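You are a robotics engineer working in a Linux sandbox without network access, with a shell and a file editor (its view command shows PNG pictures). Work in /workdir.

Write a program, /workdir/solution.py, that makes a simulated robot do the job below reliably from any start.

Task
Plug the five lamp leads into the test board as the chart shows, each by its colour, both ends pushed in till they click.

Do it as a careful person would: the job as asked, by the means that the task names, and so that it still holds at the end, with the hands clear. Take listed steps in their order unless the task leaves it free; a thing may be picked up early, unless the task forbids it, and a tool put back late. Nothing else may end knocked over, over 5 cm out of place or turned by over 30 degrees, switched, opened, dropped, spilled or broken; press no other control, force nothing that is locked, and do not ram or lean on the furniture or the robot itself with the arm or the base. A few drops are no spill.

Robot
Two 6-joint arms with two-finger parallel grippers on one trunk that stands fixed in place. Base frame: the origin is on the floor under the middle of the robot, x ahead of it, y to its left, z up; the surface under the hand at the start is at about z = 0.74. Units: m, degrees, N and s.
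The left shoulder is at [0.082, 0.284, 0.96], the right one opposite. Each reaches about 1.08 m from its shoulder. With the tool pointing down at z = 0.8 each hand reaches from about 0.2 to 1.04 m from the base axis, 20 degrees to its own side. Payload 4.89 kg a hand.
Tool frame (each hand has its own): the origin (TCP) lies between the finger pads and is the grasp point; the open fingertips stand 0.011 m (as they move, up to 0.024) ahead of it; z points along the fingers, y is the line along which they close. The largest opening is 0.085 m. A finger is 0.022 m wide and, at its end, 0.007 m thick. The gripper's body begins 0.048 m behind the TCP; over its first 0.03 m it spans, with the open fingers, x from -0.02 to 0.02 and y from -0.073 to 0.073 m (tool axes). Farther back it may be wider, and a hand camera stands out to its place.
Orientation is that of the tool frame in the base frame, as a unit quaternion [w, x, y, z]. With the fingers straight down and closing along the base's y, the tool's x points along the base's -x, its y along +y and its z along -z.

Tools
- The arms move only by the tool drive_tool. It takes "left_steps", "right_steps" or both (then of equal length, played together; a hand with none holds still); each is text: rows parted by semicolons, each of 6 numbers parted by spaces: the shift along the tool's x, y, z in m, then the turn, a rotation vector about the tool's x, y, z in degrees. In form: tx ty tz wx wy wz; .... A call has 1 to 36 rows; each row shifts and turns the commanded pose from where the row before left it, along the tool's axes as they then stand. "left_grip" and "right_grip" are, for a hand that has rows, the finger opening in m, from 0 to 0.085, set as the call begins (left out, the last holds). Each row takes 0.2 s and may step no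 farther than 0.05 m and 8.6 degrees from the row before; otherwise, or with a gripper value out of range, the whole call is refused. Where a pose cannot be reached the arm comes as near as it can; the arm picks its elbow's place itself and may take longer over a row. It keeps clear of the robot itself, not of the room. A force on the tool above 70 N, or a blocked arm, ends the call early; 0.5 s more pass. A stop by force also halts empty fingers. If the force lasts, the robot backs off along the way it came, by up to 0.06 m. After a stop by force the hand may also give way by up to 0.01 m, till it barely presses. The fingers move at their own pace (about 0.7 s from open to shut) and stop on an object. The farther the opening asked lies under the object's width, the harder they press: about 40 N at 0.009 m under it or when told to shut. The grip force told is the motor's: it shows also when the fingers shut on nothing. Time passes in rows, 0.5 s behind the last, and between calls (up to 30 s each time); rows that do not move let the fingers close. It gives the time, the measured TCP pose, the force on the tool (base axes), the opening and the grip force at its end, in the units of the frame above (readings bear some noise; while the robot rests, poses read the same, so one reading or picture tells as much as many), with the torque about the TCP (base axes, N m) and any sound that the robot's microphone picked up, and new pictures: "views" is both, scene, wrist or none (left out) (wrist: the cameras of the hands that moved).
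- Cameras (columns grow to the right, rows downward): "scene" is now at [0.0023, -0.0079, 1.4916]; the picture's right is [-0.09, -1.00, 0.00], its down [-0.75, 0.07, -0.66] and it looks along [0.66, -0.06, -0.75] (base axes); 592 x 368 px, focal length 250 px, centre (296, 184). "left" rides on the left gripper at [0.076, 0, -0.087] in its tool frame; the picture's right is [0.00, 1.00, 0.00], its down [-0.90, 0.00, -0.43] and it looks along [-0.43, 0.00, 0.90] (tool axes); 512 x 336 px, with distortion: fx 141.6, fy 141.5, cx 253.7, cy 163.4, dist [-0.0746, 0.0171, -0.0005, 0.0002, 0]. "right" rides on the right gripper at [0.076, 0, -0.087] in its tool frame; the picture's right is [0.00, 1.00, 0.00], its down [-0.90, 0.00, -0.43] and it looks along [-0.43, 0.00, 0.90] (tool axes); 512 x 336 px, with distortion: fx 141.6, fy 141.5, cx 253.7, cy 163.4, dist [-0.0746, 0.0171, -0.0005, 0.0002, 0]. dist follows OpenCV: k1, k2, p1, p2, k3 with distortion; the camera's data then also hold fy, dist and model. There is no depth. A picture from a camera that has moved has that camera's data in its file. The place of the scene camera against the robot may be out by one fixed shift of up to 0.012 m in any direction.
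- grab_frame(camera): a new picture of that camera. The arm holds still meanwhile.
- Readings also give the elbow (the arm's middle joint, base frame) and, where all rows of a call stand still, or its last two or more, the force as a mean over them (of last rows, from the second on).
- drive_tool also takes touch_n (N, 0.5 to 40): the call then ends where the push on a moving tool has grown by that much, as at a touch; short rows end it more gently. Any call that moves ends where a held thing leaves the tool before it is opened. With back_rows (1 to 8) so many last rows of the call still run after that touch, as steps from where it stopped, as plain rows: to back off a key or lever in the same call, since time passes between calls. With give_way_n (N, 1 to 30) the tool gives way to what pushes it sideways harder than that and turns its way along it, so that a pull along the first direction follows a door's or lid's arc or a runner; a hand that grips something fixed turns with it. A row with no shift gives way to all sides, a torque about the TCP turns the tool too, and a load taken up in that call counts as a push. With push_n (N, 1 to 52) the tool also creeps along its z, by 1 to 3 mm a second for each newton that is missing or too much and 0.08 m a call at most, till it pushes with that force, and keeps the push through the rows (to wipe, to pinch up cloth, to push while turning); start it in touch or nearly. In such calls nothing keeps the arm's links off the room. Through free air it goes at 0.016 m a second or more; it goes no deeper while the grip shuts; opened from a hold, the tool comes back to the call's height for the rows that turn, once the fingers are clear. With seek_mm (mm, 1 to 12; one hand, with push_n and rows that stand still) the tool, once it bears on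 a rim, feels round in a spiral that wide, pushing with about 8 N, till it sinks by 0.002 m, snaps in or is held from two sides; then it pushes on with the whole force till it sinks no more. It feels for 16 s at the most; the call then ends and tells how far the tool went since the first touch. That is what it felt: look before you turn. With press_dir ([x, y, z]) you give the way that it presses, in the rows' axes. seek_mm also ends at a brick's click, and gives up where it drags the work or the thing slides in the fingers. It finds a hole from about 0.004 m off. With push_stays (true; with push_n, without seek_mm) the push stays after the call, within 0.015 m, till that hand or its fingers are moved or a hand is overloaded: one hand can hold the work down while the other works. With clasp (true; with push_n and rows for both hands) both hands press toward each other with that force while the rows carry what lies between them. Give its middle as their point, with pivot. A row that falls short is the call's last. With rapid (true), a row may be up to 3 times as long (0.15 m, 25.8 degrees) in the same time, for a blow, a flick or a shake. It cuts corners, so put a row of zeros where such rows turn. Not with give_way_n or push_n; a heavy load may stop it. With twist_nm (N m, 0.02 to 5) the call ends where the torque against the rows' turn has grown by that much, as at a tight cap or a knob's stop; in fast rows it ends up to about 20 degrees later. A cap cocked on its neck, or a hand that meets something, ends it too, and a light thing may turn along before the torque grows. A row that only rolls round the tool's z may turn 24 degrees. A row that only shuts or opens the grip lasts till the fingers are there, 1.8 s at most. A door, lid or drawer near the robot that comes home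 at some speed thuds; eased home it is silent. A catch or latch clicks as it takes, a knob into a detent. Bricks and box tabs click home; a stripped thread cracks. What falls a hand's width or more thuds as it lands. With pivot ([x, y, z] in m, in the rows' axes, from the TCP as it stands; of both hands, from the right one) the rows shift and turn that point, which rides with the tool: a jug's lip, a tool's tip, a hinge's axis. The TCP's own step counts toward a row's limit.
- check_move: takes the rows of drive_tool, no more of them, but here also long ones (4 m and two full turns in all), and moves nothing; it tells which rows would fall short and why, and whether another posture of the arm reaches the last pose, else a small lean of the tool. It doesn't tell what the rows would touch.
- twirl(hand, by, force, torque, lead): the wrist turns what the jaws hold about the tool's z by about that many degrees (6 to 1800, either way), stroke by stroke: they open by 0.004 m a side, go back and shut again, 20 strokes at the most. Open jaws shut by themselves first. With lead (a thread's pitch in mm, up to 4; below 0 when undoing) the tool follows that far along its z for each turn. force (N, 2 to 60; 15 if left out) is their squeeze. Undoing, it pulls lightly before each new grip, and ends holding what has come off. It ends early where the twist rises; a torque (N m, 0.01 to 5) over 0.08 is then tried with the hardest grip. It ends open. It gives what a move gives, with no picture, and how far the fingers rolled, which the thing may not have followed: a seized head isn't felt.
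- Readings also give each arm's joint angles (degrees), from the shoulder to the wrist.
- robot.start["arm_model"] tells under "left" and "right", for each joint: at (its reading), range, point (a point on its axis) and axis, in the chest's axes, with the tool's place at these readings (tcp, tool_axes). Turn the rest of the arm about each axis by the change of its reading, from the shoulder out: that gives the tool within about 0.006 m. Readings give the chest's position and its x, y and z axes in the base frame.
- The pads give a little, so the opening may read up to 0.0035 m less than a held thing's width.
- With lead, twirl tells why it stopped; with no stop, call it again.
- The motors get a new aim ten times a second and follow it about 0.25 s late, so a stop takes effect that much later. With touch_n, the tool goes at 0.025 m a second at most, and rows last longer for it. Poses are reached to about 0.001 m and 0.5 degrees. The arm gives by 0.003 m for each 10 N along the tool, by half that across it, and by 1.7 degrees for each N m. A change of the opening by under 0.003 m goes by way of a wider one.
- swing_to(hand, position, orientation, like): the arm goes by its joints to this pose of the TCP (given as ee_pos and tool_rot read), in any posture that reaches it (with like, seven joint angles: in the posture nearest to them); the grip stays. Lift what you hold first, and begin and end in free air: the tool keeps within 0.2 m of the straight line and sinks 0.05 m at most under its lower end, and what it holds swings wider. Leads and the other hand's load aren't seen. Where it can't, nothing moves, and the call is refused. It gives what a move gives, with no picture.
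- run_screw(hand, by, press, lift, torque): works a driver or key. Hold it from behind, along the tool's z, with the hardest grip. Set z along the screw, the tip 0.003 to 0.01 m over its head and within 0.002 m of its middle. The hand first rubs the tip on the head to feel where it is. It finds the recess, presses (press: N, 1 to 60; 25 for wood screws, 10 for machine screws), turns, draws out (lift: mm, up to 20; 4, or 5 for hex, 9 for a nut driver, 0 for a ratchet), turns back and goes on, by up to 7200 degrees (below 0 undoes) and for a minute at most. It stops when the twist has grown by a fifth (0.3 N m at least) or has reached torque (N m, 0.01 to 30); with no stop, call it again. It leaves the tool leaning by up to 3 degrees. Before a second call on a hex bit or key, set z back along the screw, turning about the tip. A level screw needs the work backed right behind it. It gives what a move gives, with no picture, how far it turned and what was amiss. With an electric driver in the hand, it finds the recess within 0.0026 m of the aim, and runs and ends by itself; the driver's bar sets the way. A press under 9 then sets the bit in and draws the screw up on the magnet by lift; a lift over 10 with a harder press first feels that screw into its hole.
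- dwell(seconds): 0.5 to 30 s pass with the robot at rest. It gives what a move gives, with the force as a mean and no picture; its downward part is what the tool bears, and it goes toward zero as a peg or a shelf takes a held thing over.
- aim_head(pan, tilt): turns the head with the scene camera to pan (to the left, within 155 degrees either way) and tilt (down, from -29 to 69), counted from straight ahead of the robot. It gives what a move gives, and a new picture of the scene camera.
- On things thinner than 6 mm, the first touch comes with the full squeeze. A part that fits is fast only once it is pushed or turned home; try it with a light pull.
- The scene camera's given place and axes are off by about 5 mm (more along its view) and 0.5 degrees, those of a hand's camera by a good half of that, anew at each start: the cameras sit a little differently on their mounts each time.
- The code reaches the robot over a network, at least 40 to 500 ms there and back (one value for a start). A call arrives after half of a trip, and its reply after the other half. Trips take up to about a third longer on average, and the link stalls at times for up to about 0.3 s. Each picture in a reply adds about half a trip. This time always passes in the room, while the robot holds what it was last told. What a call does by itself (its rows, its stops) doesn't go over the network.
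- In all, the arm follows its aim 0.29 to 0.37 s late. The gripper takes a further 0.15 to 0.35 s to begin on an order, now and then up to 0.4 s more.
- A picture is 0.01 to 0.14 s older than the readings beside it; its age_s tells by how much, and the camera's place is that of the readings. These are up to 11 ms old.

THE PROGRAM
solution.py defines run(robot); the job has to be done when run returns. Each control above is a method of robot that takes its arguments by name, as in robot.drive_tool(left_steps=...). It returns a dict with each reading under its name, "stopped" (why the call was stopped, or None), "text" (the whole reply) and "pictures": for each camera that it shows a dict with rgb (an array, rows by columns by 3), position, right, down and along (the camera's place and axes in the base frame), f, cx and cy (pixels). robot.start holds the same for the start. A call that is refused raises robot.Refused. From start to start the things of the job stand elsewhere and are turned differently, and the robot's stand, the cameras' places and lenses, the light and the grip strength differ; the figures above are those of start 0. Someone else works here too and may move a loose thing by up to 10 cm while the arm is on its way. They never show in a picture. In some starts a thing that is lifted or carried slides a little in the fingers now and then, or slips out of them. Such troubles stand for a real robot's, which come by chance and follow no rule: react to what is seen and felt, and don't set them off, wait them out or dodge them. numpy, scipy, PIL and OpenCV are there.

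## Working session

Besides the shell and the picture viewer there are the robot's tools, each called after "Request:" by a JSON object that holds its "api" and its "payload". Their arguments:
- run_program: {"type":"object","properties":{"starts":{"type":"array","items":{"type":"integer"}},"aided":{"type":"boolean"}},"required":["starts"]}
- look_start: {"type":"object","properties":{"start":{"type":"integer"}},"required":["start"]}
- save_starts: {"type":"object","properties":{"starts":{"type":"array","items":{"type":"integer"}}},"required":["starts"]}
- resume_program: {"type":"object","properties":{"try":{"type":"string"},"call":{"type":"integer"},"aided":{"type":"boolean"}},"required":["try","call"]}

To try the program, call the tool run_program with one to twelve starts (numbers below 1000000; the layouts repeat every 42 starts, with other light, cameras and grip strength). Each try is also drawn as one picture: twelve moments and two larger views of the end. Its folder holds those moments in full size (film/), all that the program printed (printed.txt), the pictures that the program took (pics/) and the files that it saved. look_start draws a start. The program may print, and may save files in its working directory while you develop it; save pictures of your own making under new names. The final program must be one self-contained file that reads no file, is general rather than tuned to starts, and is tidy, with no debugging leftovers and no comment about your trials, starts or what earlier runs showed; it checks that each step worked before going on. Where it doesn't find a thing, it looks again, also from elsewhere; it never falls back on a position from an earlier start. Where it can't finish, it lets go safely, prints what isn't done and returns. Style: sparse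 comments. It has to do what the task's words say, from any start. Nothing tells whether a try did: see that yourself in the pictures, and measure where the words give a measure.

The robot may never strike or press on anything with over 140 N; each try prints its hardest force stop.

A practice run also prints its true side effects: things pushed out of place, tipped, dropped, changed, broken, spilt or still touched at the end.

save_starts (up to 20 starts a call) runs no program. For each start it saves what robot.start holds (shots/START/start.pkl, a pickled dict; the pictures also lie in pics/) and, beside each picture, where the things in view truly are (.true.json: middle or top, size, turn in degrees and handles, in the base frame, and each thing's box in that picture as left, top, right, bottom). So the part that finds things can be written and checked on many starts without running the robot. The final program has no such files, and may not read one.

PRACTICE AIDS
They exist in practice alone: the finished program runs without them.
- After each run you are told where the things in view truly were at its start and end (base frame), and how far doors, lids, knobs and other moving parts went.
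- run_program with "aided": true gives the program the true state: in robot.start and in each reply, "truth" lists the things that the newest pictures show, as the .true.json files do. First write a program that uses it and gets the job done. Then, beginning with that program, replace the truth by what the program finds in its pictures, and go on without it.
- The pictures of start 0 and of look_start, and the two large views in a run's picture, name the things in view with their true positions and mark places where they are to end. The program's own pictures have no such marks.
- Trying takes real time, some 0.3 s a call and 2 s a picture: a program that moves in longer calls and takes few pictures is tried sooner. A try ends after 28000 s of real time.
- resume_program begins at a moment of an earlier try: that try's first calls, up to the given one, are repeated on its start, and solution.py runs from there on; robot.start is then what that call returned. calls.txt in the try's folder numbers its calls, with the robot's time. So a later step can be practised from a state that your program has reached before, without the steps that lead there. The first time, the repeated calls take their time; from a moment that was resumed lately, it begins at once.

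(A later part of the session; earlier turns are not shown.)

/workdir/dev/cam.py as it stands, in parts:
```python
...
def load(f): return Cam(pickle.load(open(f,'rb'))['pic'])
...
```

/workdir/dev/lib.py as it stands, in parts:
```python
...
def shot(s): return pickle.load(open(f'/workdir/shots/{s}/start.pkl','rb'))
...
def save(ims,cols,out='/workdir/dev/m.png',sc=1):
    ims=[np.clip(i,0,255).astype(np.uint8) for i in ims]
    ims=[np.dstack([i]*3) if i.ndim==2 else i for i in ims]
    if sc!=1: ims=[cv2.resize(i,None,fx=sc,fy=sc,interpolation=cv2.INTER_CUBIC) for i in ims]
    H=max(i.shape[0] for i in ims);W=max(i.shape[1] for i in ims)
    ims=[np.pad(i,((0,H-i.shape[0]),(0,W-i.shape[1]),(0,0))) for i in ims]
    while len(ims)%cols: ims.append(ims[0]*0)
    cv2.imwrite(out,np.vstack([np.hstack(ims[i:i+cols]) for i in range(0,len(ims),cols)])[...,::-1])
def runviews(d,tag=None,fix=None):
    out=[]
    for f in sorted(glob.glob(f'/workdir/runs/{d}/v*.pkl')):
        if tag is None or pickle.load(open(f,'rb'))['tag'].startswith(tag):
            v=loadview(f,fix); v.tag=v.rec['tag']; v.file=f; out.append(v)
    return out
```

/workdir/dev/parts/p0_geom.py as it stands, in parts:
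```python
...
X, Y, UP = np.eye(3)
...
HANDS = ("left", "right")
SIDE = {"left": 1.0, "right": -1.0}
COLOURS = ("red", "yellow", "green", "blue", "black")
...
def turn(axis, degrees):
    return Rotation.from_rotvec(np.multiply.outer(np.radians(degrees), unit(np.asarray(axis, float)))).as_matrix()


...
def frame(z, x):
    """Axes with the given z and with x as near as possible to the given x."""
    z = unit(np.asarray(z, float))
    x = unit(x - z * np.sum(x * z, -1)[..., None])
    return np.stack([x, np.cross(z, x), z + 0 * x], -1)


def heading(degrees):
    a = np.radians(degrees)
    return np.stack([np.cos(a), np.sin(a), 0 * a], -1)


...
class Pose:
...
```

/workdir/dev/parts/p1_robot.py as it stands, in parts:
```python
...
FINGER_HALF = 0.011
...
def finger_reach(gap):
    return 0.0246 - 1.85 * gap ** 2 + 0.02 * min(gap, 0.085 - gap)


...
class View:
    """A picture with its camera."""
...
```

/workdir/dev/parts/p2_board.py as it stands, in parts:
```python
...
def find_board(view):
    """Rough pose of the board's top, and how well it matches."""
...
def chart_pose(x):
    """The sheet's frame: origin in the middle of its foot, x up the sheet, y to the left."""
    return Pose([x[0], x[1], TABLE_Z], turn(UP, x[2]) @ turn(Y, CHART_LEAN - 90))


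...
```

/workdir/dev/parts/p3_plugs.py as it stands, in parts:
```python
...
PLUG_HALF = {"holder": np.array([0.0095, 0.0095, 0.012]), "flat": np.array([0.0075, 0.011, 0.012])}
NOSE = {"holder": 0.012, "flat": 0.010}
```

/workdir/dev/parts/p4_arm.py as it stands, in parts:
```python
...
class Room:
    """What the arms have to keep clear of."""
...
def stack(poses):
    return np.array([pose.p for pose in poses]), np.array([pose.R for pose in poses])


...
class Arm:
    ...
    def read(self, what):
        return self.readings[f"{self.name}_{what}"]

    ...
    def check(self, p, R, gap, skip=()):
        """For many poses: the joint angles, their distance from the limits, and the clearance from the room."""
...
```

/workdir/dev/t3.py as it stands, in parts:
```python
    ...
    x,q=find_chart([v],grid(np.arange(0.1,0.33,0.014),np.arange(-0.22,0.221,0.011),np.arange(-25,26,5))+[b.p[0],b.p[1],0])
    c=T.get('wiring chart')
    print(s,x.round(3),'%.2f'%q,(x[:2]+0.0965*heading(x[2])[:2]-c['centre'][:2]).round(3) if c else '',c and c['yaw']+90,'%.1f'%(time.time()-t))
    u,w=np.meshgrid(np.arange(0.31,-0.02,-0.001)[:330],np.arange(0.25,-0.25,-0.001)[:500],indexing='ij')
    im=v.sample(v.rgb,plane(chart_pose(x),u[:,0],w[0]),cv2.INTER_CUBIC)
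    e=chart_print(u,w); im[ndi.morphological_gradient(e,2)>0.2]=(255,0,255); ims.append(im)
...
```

```bash
cd /workdir; cat dev/rec.py dev/e4.py dev/e5.py dev/lib.py dev/show.py dev/t4.py
```

```text
import pickle, time as _time
class Rec:
    """dev only: logs replies"""
    def __init__(s,robot):
        s._r=robot; s.start=robot.start; s.Refused=robot.Refused; s._last=dict(robot.start); s._n=0; s.tag=''; s.truth={t['name']:t for t in robot.start.get('truth') or []}
        pickle.dump({k:v for k,v in robot.start.items() if k!='pictures'},open('start.pkl','wb'))
    def __getattr__(s,name):
        f=getattr(s._r,name)
        def call(**kw):
            r=f(**kw); s._n+=1
            s._last.update({k:v for k,v in r.items() if k!='pictures'})
            if r.get('truth'): s.truth.update({t['name']:t for t in r['truth']})
            for c,p in (r.get('pictures') or {}).items():
                pickle.dump(dict(pic=p,last=dict(s._last),truth=r.get('truth'),cam=c,tag=s.tag),open('v%03d_%s.pkl'%(s._n,c),'wb'))
            with open('log.txt','a') as o:
                h='left' if 'left_steps' in kw else 'right' if 'right_steps' in kw else None
                o.write('%d %s %s '%(s._n,s.tag,name)+str({k:v for k,v in kw.items() if not k.endswith('steps')}))
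                if h: o.write(' %s rows %d t %s %s F %s gap %s/%s J %s %s %s'%(h,kw[h+'_steps'].count(';')+1,r['t'],r[h+'_ee_pos'],r[h+'_force'],r[h+'_finger_gap'],r[h+'_grip_force'],r[h+'_joint angles'],r['stopped'] or '',r.get('heard','')))
                o.write('\n')
            return r
        return call
def run(robot):
    robot=Rec(robot); room=Room(); rd=dict(robot.start)
    arms={h:Arm(robot,h,room,rd) for h in HANDS}
    arms['left'].other,arms['right'].other=arms['right'],arms['left']
    for a in arms.values(): a.park()
    robot.tag='scene'
    v=View(robot.grab_frame(camera='scene')['pictures']['scene'])
    room.board,q=find_board(v); b=room.board
    x,q2=find_chart([v],grid(np.arange(0.1,0.33,0.014),np.arange(-0.22,0.221,0.011),np.arange(-25,26,5))+[b.p[0],b.p[1],0])
    room.chart=chart_pose(x); print(b.p,q,x,q2)
    views={}
    for h,a in arms.items():
        robot.tag='cal'
        p,R,sight,J=a.viewpoints(b.p,0.18,0.085)
        ok=-sight[:,2]>np.cos(np.radians(42)); p,R,sight,J=p[ok],R[ok],sight[ok],J[ok]
        idx=[int(np.argmin(sight[:,2]+0.001*np.abs(J[:,5])))]
        while len(idx)<5:
            d=np.min([norm(R[:,:,1]-R[i,:,1])*0.7+norm(sight-sight[i])*1.5 for i in idx],0); idx.append(int(np.argmax(d)))
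        idx.sort(key=lambda i:J[i,5]); views[h]=[]
        for i in idx:
            a.travel(Pose(p[i],R[i])); views[h].append(a.look())
        robot.tag='survey'
        for tgt,dist in ((b@[0.05,0.3*SIDE[h],-0.04],0.3),):
            p,R,sight,J=a.viewpoints(tgt,dist,0.085)
            for want in (unit(np.array([0.35,0,-1])),unit(np.array([-0.2,-0.2*SIDE[h],-1]))):
                i=np.argmax(sight@want-0.0005*np.abs(J-a.joints).max(1)); a.travel(Pose(p[i],R[i])); a.look()
        robot.tag='close'
        for c in (('black','yellow') if h=='left' else ('blue',)):
            for k in (' holder plug',' banded flat plug'):
                p,R,sight,J=a.viewpoints(np.array(robot.truth[c+k]['centre']),0.16,0.085)
                if not len(p): print('no view',c,k); continue
                i=np.argmax(-sight[:,2]-0.001*np.abs(J-a.joints).max(1)); a.travel(Pose(p[i],R[i])); a.look()
                i=np.argmax(-np.abs(np.degrees(np.arccos(np.clip(sight@sight[i],-1,1)))-35)-0.2*np.abs(J-a.joints).max(1)); a.travel(Pose(p[i],R[i])); a.look()
        a.park()
    t=_time.time(); B,fix,res,n=calibrate(views,b); print(B.p,azimuth(B.R[:,0]),{h:(f[:3].round(4),np.degrees(f[3:]).round(2)) for h,f in fix.items()},res,n,_time.time()-t)
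def run(robot):
    robot=Rec(robot); room=Room(); rd=dict(robot.start)
    arms={h:Arm(robot,h,room,rd) for h in HANDS}
    arms['left'].other,arms['right'].other=arms['right'],arms['left']
    arms['right'].park(); a=arms['left']
    R=turn(Y,15)@DOWN
    def rep(P,n):
        v=a.look(); M=a.pose
        print(n,'err',((M.p-P.p)*1000).round(1),np.degrees(log_rot(M.R@P.R.T)).round(2),'cam',((v.given.p-(P@CAMERA_AT))*1000).round(1),np.degrees(log_rot(v.given.R@(P.R@turn(Y,-CAMERA_TILT)@turn(UP,90)).T)).round(2),rd['t'])
    P=Pose([0.64,0.0,0.86],R)
    for d in ([0,0.1,0],[0,-0.1,0],[0.0,0,0.1],[-0.1,0,0]):
        a.go([P.moved(d)]); a.go([P],rest=2); rep(P,'arrive'); rep(P,'again'); rd.update(robot.dwell(seconds=1)); rep(P,'dwell')
    for d in ([0,0.0005,0],[0,0.001,0],[0,0.0015,0],[0,0.001,0],[0.001,0.001,0],[0,0,0]):
        a.go([P.moved(d)]); rep(P,str(d))
import glob,pickle,sys,os,time
for _f in sorted(glob.glob('/workdir/dev/parts/p*.py')): exec(compile(open(_f).read(),_f,'exec'))
def shot(s): return pickle.load(open(f'/workdir/shots/{s}/start.pkl','rb'))
def qpose(l,h):
    q=l[h+'_tool_rot']; return Pose(l[h+'_ee_pos'],Rotation.from_quat([*q[1:],q[0]]).as_matrix())
def loadview(f,fix=None):
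    r=pickle.load(open(f,'rb')); h=r['cam']
    if h=='scene': v=View(r['pic'])
    else: v=View(r['pic'],None if fix is None else fix[h],qpose(r['last'],h),r['last'][h+'_finger_gap'])
    v.truth={t['name']:t for t in r['truth'] or []}; v.hand=h; v.rec=r
    return v
def save(ims,cols,out='/workdir/dev/m.png',sc=1):
    ims=[np.clip(i,0,255).astype(np.uint8) for i in ims]
    ims=[np.dstack([i]*3) if i.ndim==2 else i for i in ims]
    if sc!=1: ims=[cv2.resize(i,None,fx=sc,fy=sc,interpolation=cv2.INTER_CUBIC) for i in ims]
    H=max(i.shape[0] for i in ims);W=max(i.shape[1] for i in ims)
    ims=[np.pad(i,((0,H-i.shape[0]),(0,W-i.shape[1]),(0,0))) for i in ims]
    while len(ims)%cols: ims.append(ims[0]*0)
    cv2.imwrite(out,np.vstack([np.hstack(ims[i:i+cols]) for i in range(0,len(ims),cols)])[...,::-1])
def runviews(d,tag=None,fix=None):
    out=[]
    for f in sorted(glob.glob(f'/workdir/runs/{d}/v*.pkl')):
        if tag is None or pickle.load(open(f,'rb'))['tag'].startswith(tag):
            v=loadview(f,fix); v.tag=v.rec['tag']; v.file=f; out.append(v)
    return out
import pickle,sys,cv2,numpy as np
# show.py out scale cols [crop x0,y0,x1,y1] files
out=sys.argv[1]; sc=float(sys.argv[2]); cols=int(sys.argv[3]); a=sys.argv[4:]
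crop=None
if ',' in a[0]: crop=[int(v) for v in a[0].split(',')]; a=a[1:]
ims=[]
for f in a:
    im=pickle.load(open(f,'rb'))['pic']['rgb'] if f.endswith('pkl') else cv2.imread(f)[...,::-1]
    if crop: im=im[crop[1]:crop[3],crop[0]:crop[2]]
    im=cv2.resize(im,None,fx=sc,fy=sc,interpolation=cv2.INTER_CUBIC)
    cv2.putText(im,f.split('/')[-1][:-4],(5,20),0,0.6,(255,0,255),2)
    ims.append(im)
H=max(i.shape[0] for i in ims);W=max(i.shape[1] for i in ims)
ims=[np.pad(i,((0,H-i.shape[0]),(0,W-i.shape[1]),(0,0))) for i in ims]
while len(ims)%cols: ims.append(ims[0]*0)
cv2.imwrite(out,np.vstack([np.hstack(ims[i:i+cols]) for i in range(0,len(ims),cols)])[...,::-1])
from lib import *
for d in ('008_start0','008_start12'):
    vs=runviews(d,'cal'); b,_=find_board(runviews(d,'scene')[0])
    views={h:[v for v in vs if v.hand==h] for h in HANDS}
    B,fix,res,n=calibrate(views,b)
    for h in HANDS:
        seen=[]
        for v in views[h]:
            v.pose=v.given.nudged(fix[v.hand]); f=see_sockets(v,B,0.003); P=SOCKETS[list(f)]; px=np.array(list(f.values())); seen.append((v,P,px))
        allv=[v for v in runviews(d) if v.hand==h]
        A=np.concatenate([np.c_[v.tool.R,np.eye(3)] for v in allv]); y=np.concatenate([v.given.p-v.tool.p for v in allv])
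        s=np.linalg.lstsq(A,y,rcond=None)[0]; print(h,'mount,base shift',s.round(4),(A@s-y).std().round(5))
        def err(x,mode):
            A=Pose(x[:3],turn(UP,x[3])@exp_rot([x[10],x[11],0])); o=[]
            for v,P,px in seen:
                f0,c0=v.f.copy(),v.c.copy(); v.f=f0*(1+x[12]); v.c=c0+x[13:15]
                G=v.given if mode==0 else Pose(v.tool@CAMERA_AT,v.given.R)
                o.append((v.project(A@P,G.nudged(x[4:10]))-px).ravel()); v.f,v.c=f0,c0
            return np.concatenate(o)
        x0=np.r_[B.p,0,fix[h],np.zeros(5)]
        for mode in (0,1):
          for m in (10,12,15):
            r=least_squares(lambda y:err(np.r_[y,x0[m:]],mode),x0[:m],x_scale='jac'); print(' ',mode,m,r.fun.std().round(3),r.x[:4].round(4),(r.x[4:]*1000).round(1))
```

```bash
cd /workdir/dev; cat > t7.py <<'E'
from lib import *
vs=runviews('008_start0','close')+runviews('008_start0','survey')
print([v.file[-14:] for v in vs])
save([v.rgb for v in vs[:10]],3,sc=1.2)
for k,t in vs[0].truth.items(): print(k,t)
E
python t7.py
```

```text
['/v019_left.pkl', '/v021_left.pkl', '/v023_left.pkl', '/v025_left.pkl', '/v027_left.pkl', '/v029_left.pkl', '/v031_left.pkl', '/v033_left.pkl', 'v050_right.pkl', 'v052_right.pkl', 'v054_right.pkl', 'v056_right.pkl', '/v015_left.pkl', '/v017_left.pkl', 'v046_right.pkl', 'v048_right.pkl']
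red lamp lead {'name': 'red lamp lead', 'centre': [0.69, -0.351, 0.744], 'corners': [[0.809, -0.309, 0.75], [0.809, -0.309, 0.75], [0.571, -0.394, 0.747], [0.571, -0.394, 0.747]], 'top_z': 0.75}
red holder plug {'name': 'red holder plug', 'centre': [0.832, -0.3, 0.75], 'size': [0.019, 0.019, 0.036], 'yaw': -70.0, 'tilt': 90, 'foot_top_z': [0.74, 0.759]}
red banded flat plug {'name': 'red banded flat plug', 'centre': [0.549, -0.402, 0.747], 'size': [0.022, 0.015, 0.034], 'yaw': -70.0, 'tilt': 90, 'foot_top_z': [0.74, 0.755]}
yellow lamp lead {'name': 'yellow lamp lead', 'centre': [0.638, 0.183, 0.744], 'corners': [[0.753, 0.131, 0.75], [0.523, 0.235, 0.747], [0.523, 0.235, 0.747], [0.753, 0.131, 0.75]], 'top_z': 0.75}
yellow holder plug {'name': 'yellow holder plug', 'centre': [0.776, 0.121, 0.75], 'size': [0.019, 0.019, 0.036], 'yaw': -114.0, 'tilt': 90, 'foot_top_z': [0.74, 0.759]}
yellow banded flat plug {'name': 'yellow banded flat plug', 'centre': [0.501, 0.245, 0.747], 'size': [0.022, 0.015, 0.034], 'yaw': -114.0, 'tilt': 90, 'foot_top_z': [0.74, 0.755]}
green lamp lead {'name': 'green lamp lead', 'centre': [0.69, 0.379, 0.744], 'corners': [[0.816, 0.381, 0.75], [0.565, 0.377, 0.747], [0.565, 0.377, 0.747], [0.816, 0.381, 0.75]], 'top_z': 0.75}
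green holder plug {'name': 'green holder plug', 'centre': [0.841, 0.381, 0.75], 'size': [0.019, 0.019, 0.036], 'yaw': -89.0, 'tilt': 90, 'foot_top_z': [0.74, 0.759]}
green banded flat plug {'name': 'green banded flat plug', 'centre': [0.541, 0.376, 0.747], 'size': [0.022, 0.015, 0.034], 'yaw': -89.0, 'tilt': 90, 'foot_top_z': [0.74, 0.755]}
blue lamp lead {'name': 'blue lamp lead', 'centre': [0.626, -0.226, 0.744], 'corners': [[0.75, -0.202, 0.75], [0.75, -0.202, 0.75], [0.503, -0.25, 0.747], [0.503, -0.25, 0.747]], 'top_z': 0.75}
blue holder plug {'name': 'blue holder plug', 'centre': [0.775, -0.197, 0.75], 'size': [0.019, 0.019, 0.036], 'yaw': -79.0, 'tilt': 90, 'foot_top_z': [0.74, 0.759]}
blue banded flat plug {'name': 'blue banded flat plug', 'centre': [0.479, -0.254, 0.747], 'size': [0.022, 0.015, 0.034], 'yaw': -79.0, 'tilt': 90, 'foot_top_z': [0.74, 0.755]}
black lamp lead {'name': 'black lamp lead', 'centre': [0.712, 0.309, 0.744], 'corners': [[0.837, 0.323, 0.75], [0.837, 0.323, 0.75], [0.587, 0.294, 0.747], [0.587, 0.294, 0.747]], 'top_z': 0.75}
black holder plug {'name': 'black holder plug', 'centre': [0.862, 0.326, 0.75], 'size': [0.019, 0.019, 0.036], 'yaw': -83.0, 'tilt': 90, 'foot_top_z': [0.74, 0.759]}
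black banded flat plug {'name': 'black banded flat plug', 'centre': [0.563, 0.291, 0.747], 'size': [0.022, 0.015, 0.034], 'yaw': -83.0, 'tilt': 90, 'foot_top_z': [0.74, 0.755]}
wiring chart {'name': 'wiring chart', 'centre': [0.921, 0.068, 0.873], 'size': [0.42, 0.193, 0.265], 'yaw': -93.0, 'tilt': 0, 'foot_top_z': [0.74, 1.005]}
```

View /workdir/dev/m.png

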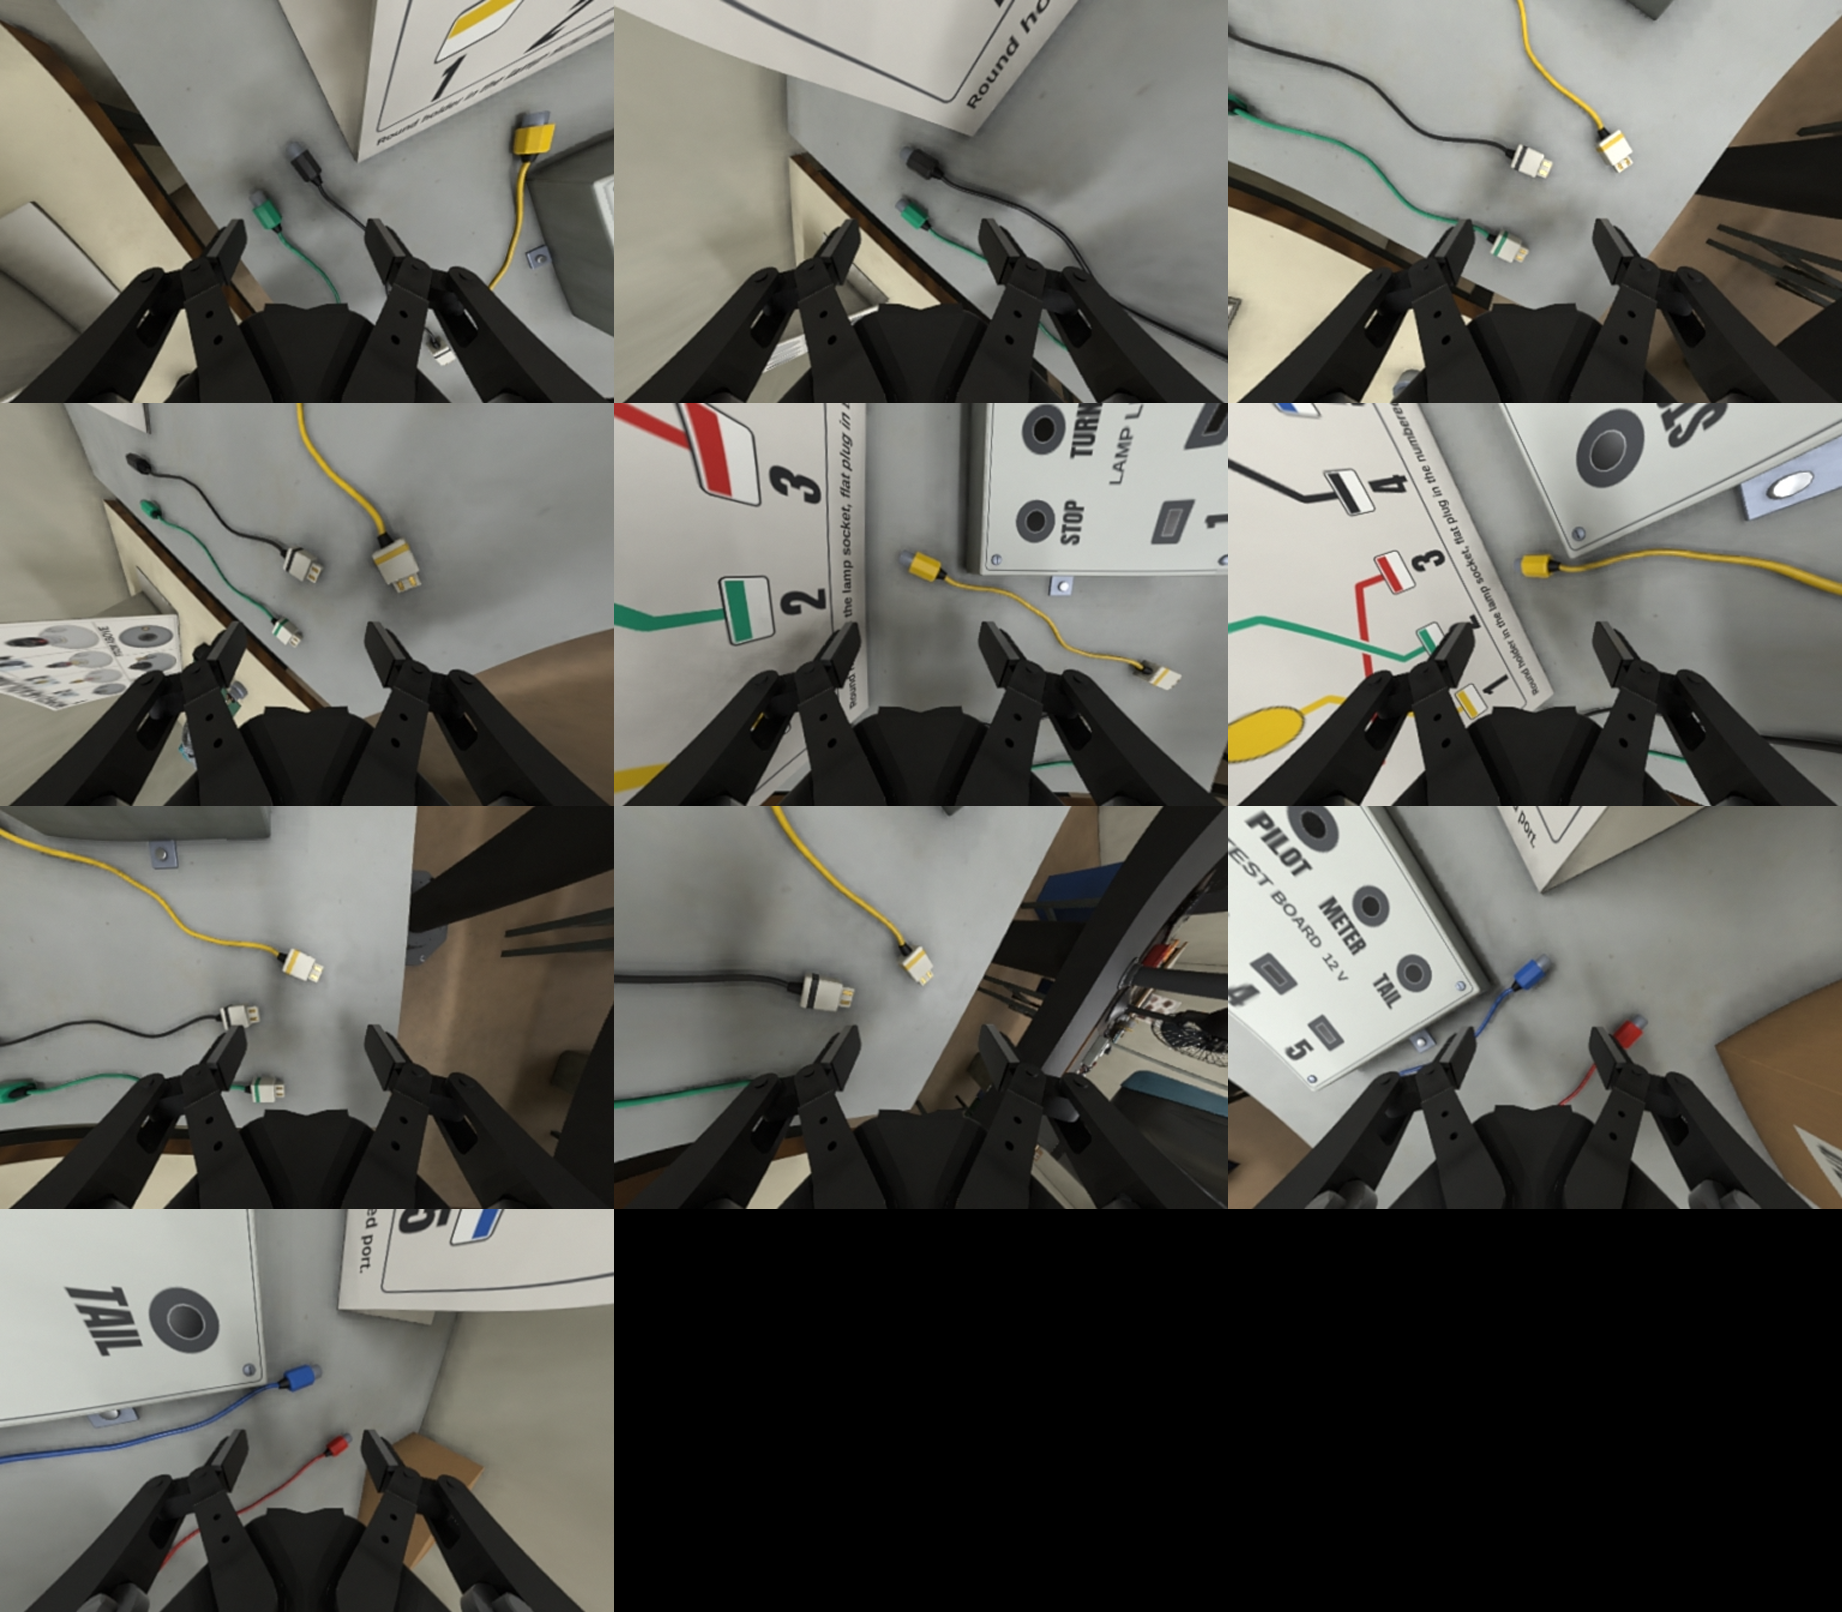

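```bash
cd /workdir/dev; ls ../shots/3 ../shots/3/pics; python - <<'E'
import json,glob
for f in glob.glob('/workdir/shots/3/**/*scene*.true.json',recursive=True):
    d=json.load(open(f)); print(type(d)); print(json.dumps(d)[:2500])
E
cat stats.py; cat t6.py; cat > t8.py <<'E'
from lib import *
save([shot(s)['pictures']['scene']['rgb'][20:260,100:500] for s in (1,2,3,5,7,9,14,20,25,30,35,41)],4,sc=1.2)
E
python t8.py
```

```text
../shots/3:
pics
start.pkl

../shots/3/pics:
000_left.json
000_left.png
000_left.true.json
000_right.json
000_right.png
000_right.true.json
000_scene.json
000_scene.png
000_scene.true.json
<class 'dict'>
{"time_s": 0.0, "things": [{"name": "red lamp lead", "centre": [0.613, -0.342, 0.744], "corners": [[0.733, -0.379, 0.75], [0.492, -0.306, 0.747], [0.492, -0.306, 0.747], [0.733, -0.379, 0.75]], "top_z": 0.75, "box": [374, 154, 384, 205]}, {"name": "red holder plug", "centre": [0.757, -0.386, 0.75], "size": [0.019, 0.019, 0.036], "yaw": -107.0, "tilt": 90, "foot_top_z": [0.74, 0.759], "box": [379, 145, 384, 154]}, {"name": "red banded flat plug", "centre": [0.469, -0.299, 0.747], "size": [0.022, 0.015, 0.034], "yaw": -107.0, "tilt": 90, "foot_top_z": [0.74, 0.755], "box": [374, 205, 382, 217]}, {"name": "yellow lamp lead", "centre": [0.75, 0.25, 0.744], "corners": [[0.876, 0.251, 0.75], [0.876, 0.251, 0.75], [0.625, 0.239, 0.748], [0.625, 0.239, 0.748]], "top_z": 0.75, "box": [213, 135, 222, 182]}, {"name": "yellow holder plug", "centre": [0.901, 0.252, 0.75], "size": [0.019, 0.019, 0.036], "yaw": -87.0, "tilt": 90, "foot_top_z": [0.74, 0.759], "box": [219, 127, 224, 136]}, {"name": "yellow banded flat plug", "centre": [0.601, 0.238, 0.747], "size": [0.022, 0.015, 0.034], "yaw": -87.0, "tilt": 90, "foot_top_z": [0.74, 0.755], "box": [213, 182, 220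, 192]}, {"name": "green lamp lead", "centre": [0.71, 0.411, 0.744], "corners": [[0.836, 0.42, 0.75], [0.836, 0.42, 0.75], [0.584, 0.402, 0.747], [0.584, 0.402, 0.747]], "top_z": 0.75, "box": [167, 144, 179, 193]}, {"name": "green holder plug", "centre": [0.861, 0.422, 0.75], "size": [0.019, 0.019, 0.036], "yaw": -86.0, "tilt": 90, "foot_top_z": [0.74, 0.759], "box": [175, 135, 181, 144]}, {"name": "green banded flat plug", "centre": [0.56, 0.4, 0.747], "size": [0.022, 0.015, 0.034], "yaw": -86.0, "tilt": 90, "foot_top_z": [0.74, 0.755], "box": [162, 193, 171, 204]}, {"name": "blue lamp lead", "centre": [0.666, -0.221, 0.744], "corners": [[0.792, -0.228, 0.75], [0.541, -0.214, 0.747], [0.541, -0.214, 0.747], [0.792, -0.228, 0.75]], "top_z": 0.75, "box": [339, 145, 349, 195]}, {"name": "blue holder plug", "centre": [0.817, -0.229, 0.75], "size": [0.019, 0.019, 0.036], "yaw": -93.0, "tilt": 90, "foot_top_z": [0.74, 0.759]}, {"name": "blue banded flat plug", "centre": [0.517, -0.213, 0.747], "size": [0.022, 0.015, 0.034], "yaw": -93.0, "tilt": 90, "foot_top_z": [0.74, 0.755], "box": [345, 195, 353, 206]}, {"name": "black lamp lead", "centre": [0.605, 0.258, 0.746], "corners": [[0.731, 0.244, 0.75], [0.48, 0.266, 0.747], [0.48, 0.266, 0.747], [0.731, 0.244, 0.75]], "top_z": 0.75, "box": [203, 161, 219, 217]}, {"name": 
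import json,numpy as np,pickle
names=set()
for s in range(46):
    T={}
    for c in ['scene','left','right']:
        for t in json.load(open(f'shots/{s}/pics/000_{c}.true.json'))['things']: T[t['name']]=t
    names|=set(T)
    d=pickle.load(open(f'shots/{s}/start.pkl','rb'))
    o=f'{s:2d} '
    for c in ['green','black','yellow','blue','red']:
        h=T.get(c+' holder plug');f=T.get(c+' banded flat plug')
        if h: o+=f"| {h['centre'][0]:.2f} {h['centre'][1]:5.2f} {h['centre'][2]:.3f} {h['yaw']:4.0f} "
        if f: o+=f" {f['centre'][0]:.2f} {f['centre'][1]:5.2f}"
    print(o, d['pictures']['left']['f'],d['pictures']['right']['f'],d['pictures']['scene']['f'],d['chest position'][2])
print(names)
from lib import *
d=sorted(glob.glob('../runs/*'))[-1].split('/')[-1]
print(open(f'../runs/{d}/printed.txt').read()[:1500])
B=Pose([0.6306,-0.0307,0.7795],np.eye(3))
for v in runviews(d):
    f=see_sockets(v,B,0.01); f={k:f[k] for k in f if k>=5}; P=SOCKETS[list(f)]; px=np.array(list(f.values()))
    print(len(f),px.mean(0).round(2),(v.project(B@P)-px).mean(0).round(2))
```

View /workdir/dev/m.png

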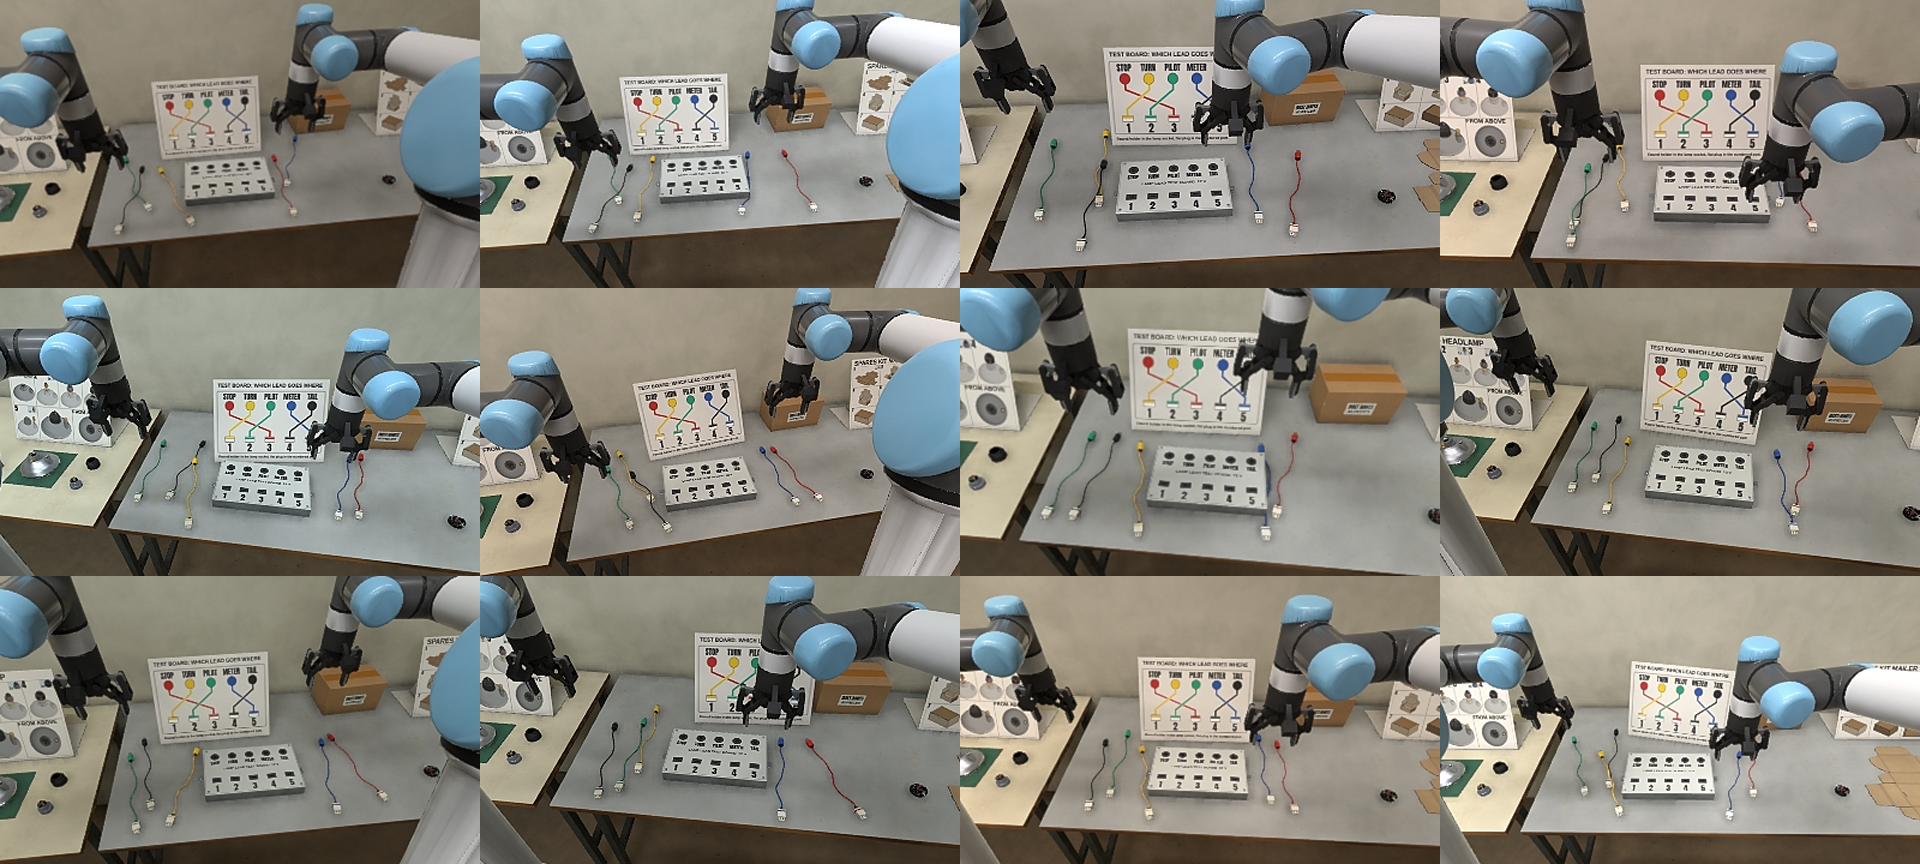

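```bash
cd /workdir/dev; cat > parts/p5_plan.py <<'E'
# ---------------------------------------------------------------- choosing a grasp

class Grasp:
    """A hold on a plug's sides, with the hand slanted back over the cable."""

    def __init__(self, kind, roll, slant, camera, slop=0.0):
        across = roll // 90 % 2
        self.roll, self.slant, self.camera, self.slop = roll, slant, camera, slop
        self.width = 2 * PLUG_HALF[kind][1 - across]
        s, c = np.sin(np.radians(slant)), np.cos(np.radians(slant))
        tip = np.array([FINGER_HALF * c - PLUG_HALF[kind][across] + 0.0012, 0, 0.0095 - FINGER_HALF * s])
        z = np.array([-s, 0, c])
        tool = Pose(tip - finger_reach(self.width) * z, frame(z, camera * np.array([c, 0, s])))
        self.held = Pose(np.zeros(3), turn(UP, roll)) @ tool
        self.taken = Pose(np.zeros(3), turn(UP, slop)) @ self.held


def grasps(kind, slants):
    rolls = (0, 90, 180, 270) if kind == "flat" else (0,)
    return [Grasp(kind, *choice) for choice in itertools.product(rolls, slants, (1, -1), (0, -12, 12, -25, 25))]
E
cat > fake.py <<'E'
from lib import *
import json
def truth(s):
    T={}
    for c in ['scene','left','right']:
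        for t in json.load(open(f'/workdir/shots/{s}/pics/000_{c}.true.json'))['things']: T[t['name']]=t
    return T
NAME={'holder':' holder plug','flat':' banded flat plug'}
def tpose(T,key):
    t=T[key[0]+NAME[key[1]]]; z=heading(t['yaw']+90)*(1 if key[1]=='holder' else -1)
    return Pose(np.array(t['centre'])-z*NOSE[key[1]]/2,frame(z,UP))
class FR: pass
def world(s):
    r=FR(); r.start=shot(s); room=Room(); rd=dict(r.start)
    for h in HANDS: rd[h+'_ee_pos']=[0.42,0.66*SIDE[h],1.1]
    arms={h:Arm(r,h,room,rd) for h in HANDS}
    arms['left'].other,arms['right'].other=arms['right'],arms['left']
    T=truth(s)
    b,_=find_board(View(r.start['pictures']['scene'])); room.board=Pose(b.p,np.eye(3))
    c=T['wiring chart']; yaw=c['yaw']+90
    room.chart=chart_pose([*(np.array(c['centre'])-heading(yaw)*0.193/2)[:2],yaw])
    for col in COLOURS:
        for k in NAME:
            if col+NAME[k] in T: room.plugs[col,k]=tpose(T,(col,k))
    return room,arms,T
E
cat > t9.py <<'E'
from fake import *
n={'holder':0,'flat':0}
for s in range(42):
    room,arms,T=world(s); o=f'{s:2d} b {room.board.p[0]:.2f} {room.board.p[1]:5.2f}'
    for k in NAME:
        o+=' |'
        for c in COLOURS:
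            if (c,k) not in room.plugs: o+=' ?????'; continue
            G=grasps(k,range(30,56,5)); P=room.plugs[c,k]; res=''
            for h in HANDS:
                p,R=stack([P@g.taken for g in G]); J,rm,cl=arms[h].check(p,R,G[0].width+0.012,skip=[(c,k)])
                ok=(rm>3)&(cl>0.0002)
                res+=('%2d'%min(g.slant for g,k_ in zip(G,ok) if k_)) if ok.any() else '--'
            o+=' '+res
            n[k]+=res=='----'
    print(o)
print(n)
E
time python t9.py
```

```text
Traceback (most recent call last):
  File "/workdir/dev/t9.py", line 4, in <module>
    room,arms,T=world(s); o=f'{s:2d} b {room.board.p[0]:.2f} {room.board.p[1]:5.2f}'
                ~~~~~^^^
  File "/workdir/dev/fake.py", line 20, in world
    c=T['wiring chart']; yaw=c['yaw']+90
      ~^^^^^^^^^^^^^^^^
KeyError: 'wiring chart'

real	0m1.206s
user	0m1.266s
sys	0m0.131s
```

```bash
cd /workdir/dev; python - <<'E'
from fake import *
print(list(truth(0)), list(truth(3)))
E
```

```text
['red lamp lead', 'red holder plug', 'red banded flat plug', 'yellow lamp lead', 'yellow holder plug', 'yellow banded flat plug', 'green lamp lead', 'green holder plug', 'green banded flat plug', 'blue lamp lead', 'blue holder plug', 'blue banded flat plug', 'black lamp lead', 'black holder plug', 'black banded flat plug', 'dust boot'] ['red lamp lead', 'red holder plug', 'red banded flat plug', 'yellow lamp lead', 'yellow holder plug', 'yellow banded flat plug', 'green lamp lead', 'green holder plug', 'green banded flat plug', 'blue lamp lead', 'blue holder plug', 'blue banded flat plug', 'black lamp lead', 'black holder plug', 'black banded flat plug', 'wiring chart']
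```

```bash
cd /workdir/dev; python - <<'E'
import re
s=open('fake.py').read()
s=s.replace("""    c=T['wiring chart']; yaw=c['yaw']+90
    room.chart=chart_pose([*(np.array(c['centre'])-heading(yaw)*0.193/2)[:2],yaw])
""","""    c=T.get('wiring chart')
    if c: yaw=c['yaw']+90; room.chart=chart_pose([*(np.array(c['centre'])-heading(yaw)*0.193/2)[:2],yaw])
    else: room.chart=chart_pose([b.p[0]+0.17,b.p[1],0])
""")
open('fake.py','w').write(s)
E
time python t9.py
```

```text
 0 b 0.64 -0.02 | --35 ---- 40-- ---- 40-- | --30 3030 30-- 4545 30--
 1 b 0.79 -0.07 | --55 4040 35-- --40 40-- | --35 4555 30-- --40 30--
 2 b 0.73 -0.03 | --40 ---- 40-- ---- 35-- | --30 4055 30-- --55 30--
 3 b 0.64  0.02 | --40 ---- 40-- 4040 4540 | --30 55-- 30-- 5530 3045
 4 b 0.63 -0.08 | --35 3540 40-- --40 4040 | --30 4040 30-- --40 3050
 5 b 0.79  0.04 | --40 ---- 40-- --40 55-- | --30 ---- 30-- --45 30--
 6 b 0.67 -0.03 | 4035 5555 35-- --40 40-- | ---- ---- 30-- --30 30--
 7 b 0.74  0.02 | --40 40-- 40-- --40 ---- | --30 40-- 30-- --30 30--
 8 b 0.75  0.07 | --40 ---- 35-- 4040 35-- | --30 35-- 30-- 5530 35--
 9 b 0.71 -0.13 | --35 35-- 3540 --40 3545 | --30 35-- 30-- --30 ----
10 b 0.58 -0.08 | --35 ---- 40-- --40 3540 | --30 3030 30-- --30 3030
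11 b 0.73 -0.12 | --35 5555 40-- --40 4040 | --30 ---- 30-- --30 3055
12 b 0.80  0.02 | --40 ---- 40-- --55 ---- | --30 ---- 30-- --55 40--
13 b 0.62  0.02 | --40 4035 40-- 4040 ---- | --30 3055 30-- 5030 3035
14 b 0.58  0.02 | 4535 ---- 35-- ---- 40-- | ---- 4545 30-- 5555 30--
15 b 0.72 -0.08 | --40 ---- 40-- --40 40-- | --30 30-- 30-- --30 30--
16 b 0.69 -0.09 | --40 5050 40-- ---- 40-- | --30 3535 30-- --40 30--
17 b 0.64  0.00 | 4040 40-- 35-- 4035 40-- | --30 30-- 30-- 5555 30--
18 b 0.68  0.02 | ---- 4040 35-- --40 40-- | --30 4055 30-- --30 30--
19 b 0.67  0.03 | --40 ---- 40-- 5555 40-- | --30 5555 30-- ---- 30--
20 b 0.68  0.02 | --40 40-- 40-- 4040 40-- | --30 30-- 30-- --30 30--
21 b 0.68  0.03 | --35 ---- 35-- --35 4040 | --30 ---- 30-- --30 3055
22 b 0.59 -0.08 | --40 3540 4030 4040 4035 | --30 3040 3045 5555 30--
23 b 0.64  0.02 | --40 40-- 40-- 4535 4040 | --30 30-- 30-- ---- 3545
24 b 0.68  0.09 | --40 ---- 40-- ---- 40-- | --30 ---- 30-- 3030 35--
25 b 0.63 -0.13 | --35 ---- 4035 --40 4035 | --30 3030 3050 --30 30--
26 b 0.63 -0.09 | ---- 4040 40-- --40 40-- | --30 3055 30-- --30 30--
27 b 0.57  0.03 | 4040 4040 40-- ---- 40-- | 5030 5555 30-- 3030 30--
28 b 0.69 -0.08 | --40 4040 40-- --55 4040 | --30 3055 30-- ---- 3040
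29 b 0.58 -0.08 | --40 3545 4040 --35 4040 | --30 ---- 3050 --30 3030
30 b 0.69  0.08 | --35 ---- 40-- 5555 40-- | --30 30-- 30-- 3030 30--
31 b 0.67  0.02 | --40 40-- 40-- --40 40-- | --30 30-- 30-- --30 30--
32 b 0.63  0.02 | --40 ---- 35-- ---- 40-- | --30 4545 30-- 4545 30--
33 b 0.79  0.02 | --40 35-- 40-- ---- 40-- | --30 35-- 30-- --45 30--
34 b 0.62 -0.08 | --35 4040 40-- 5050 3540 | --30 3035 30-- 5555 5555
35 b 0.68  0.03 | --40 ---- 40-- ---- 40-- | --30 5555 30-- --30 30--
36 b 0.73 -0.06 | --35 ---- 40-- --40 35-- | --30 40-- 30-- --40 30--
37 b 0.76  0.02 | --40 40-- 40-- ---- 40-- | --30 ---- 30-- --45 30--
38 b 0.74 -0.03 | --40 ---- 40-- 4035 3545 | --30 35-- 30-- --40 55--
39 b 0.57 -0.03 | --35 4040 40-- 4535 4035 | --30 ---- 30-- ---- 30--
40 b 0.57  0.08 | --40 ---- 35-- 4040 4045 | --30 3055 30-- 3030 ----
41 b 0.67  0.03 | --40 3540 40-- 4035 ---- | --30 ---- 30-- 5530 ----
{'holder': 35, 'flat': 19}
real	0m55.105s
user	0m54.701s
sys	0m0.552s
```

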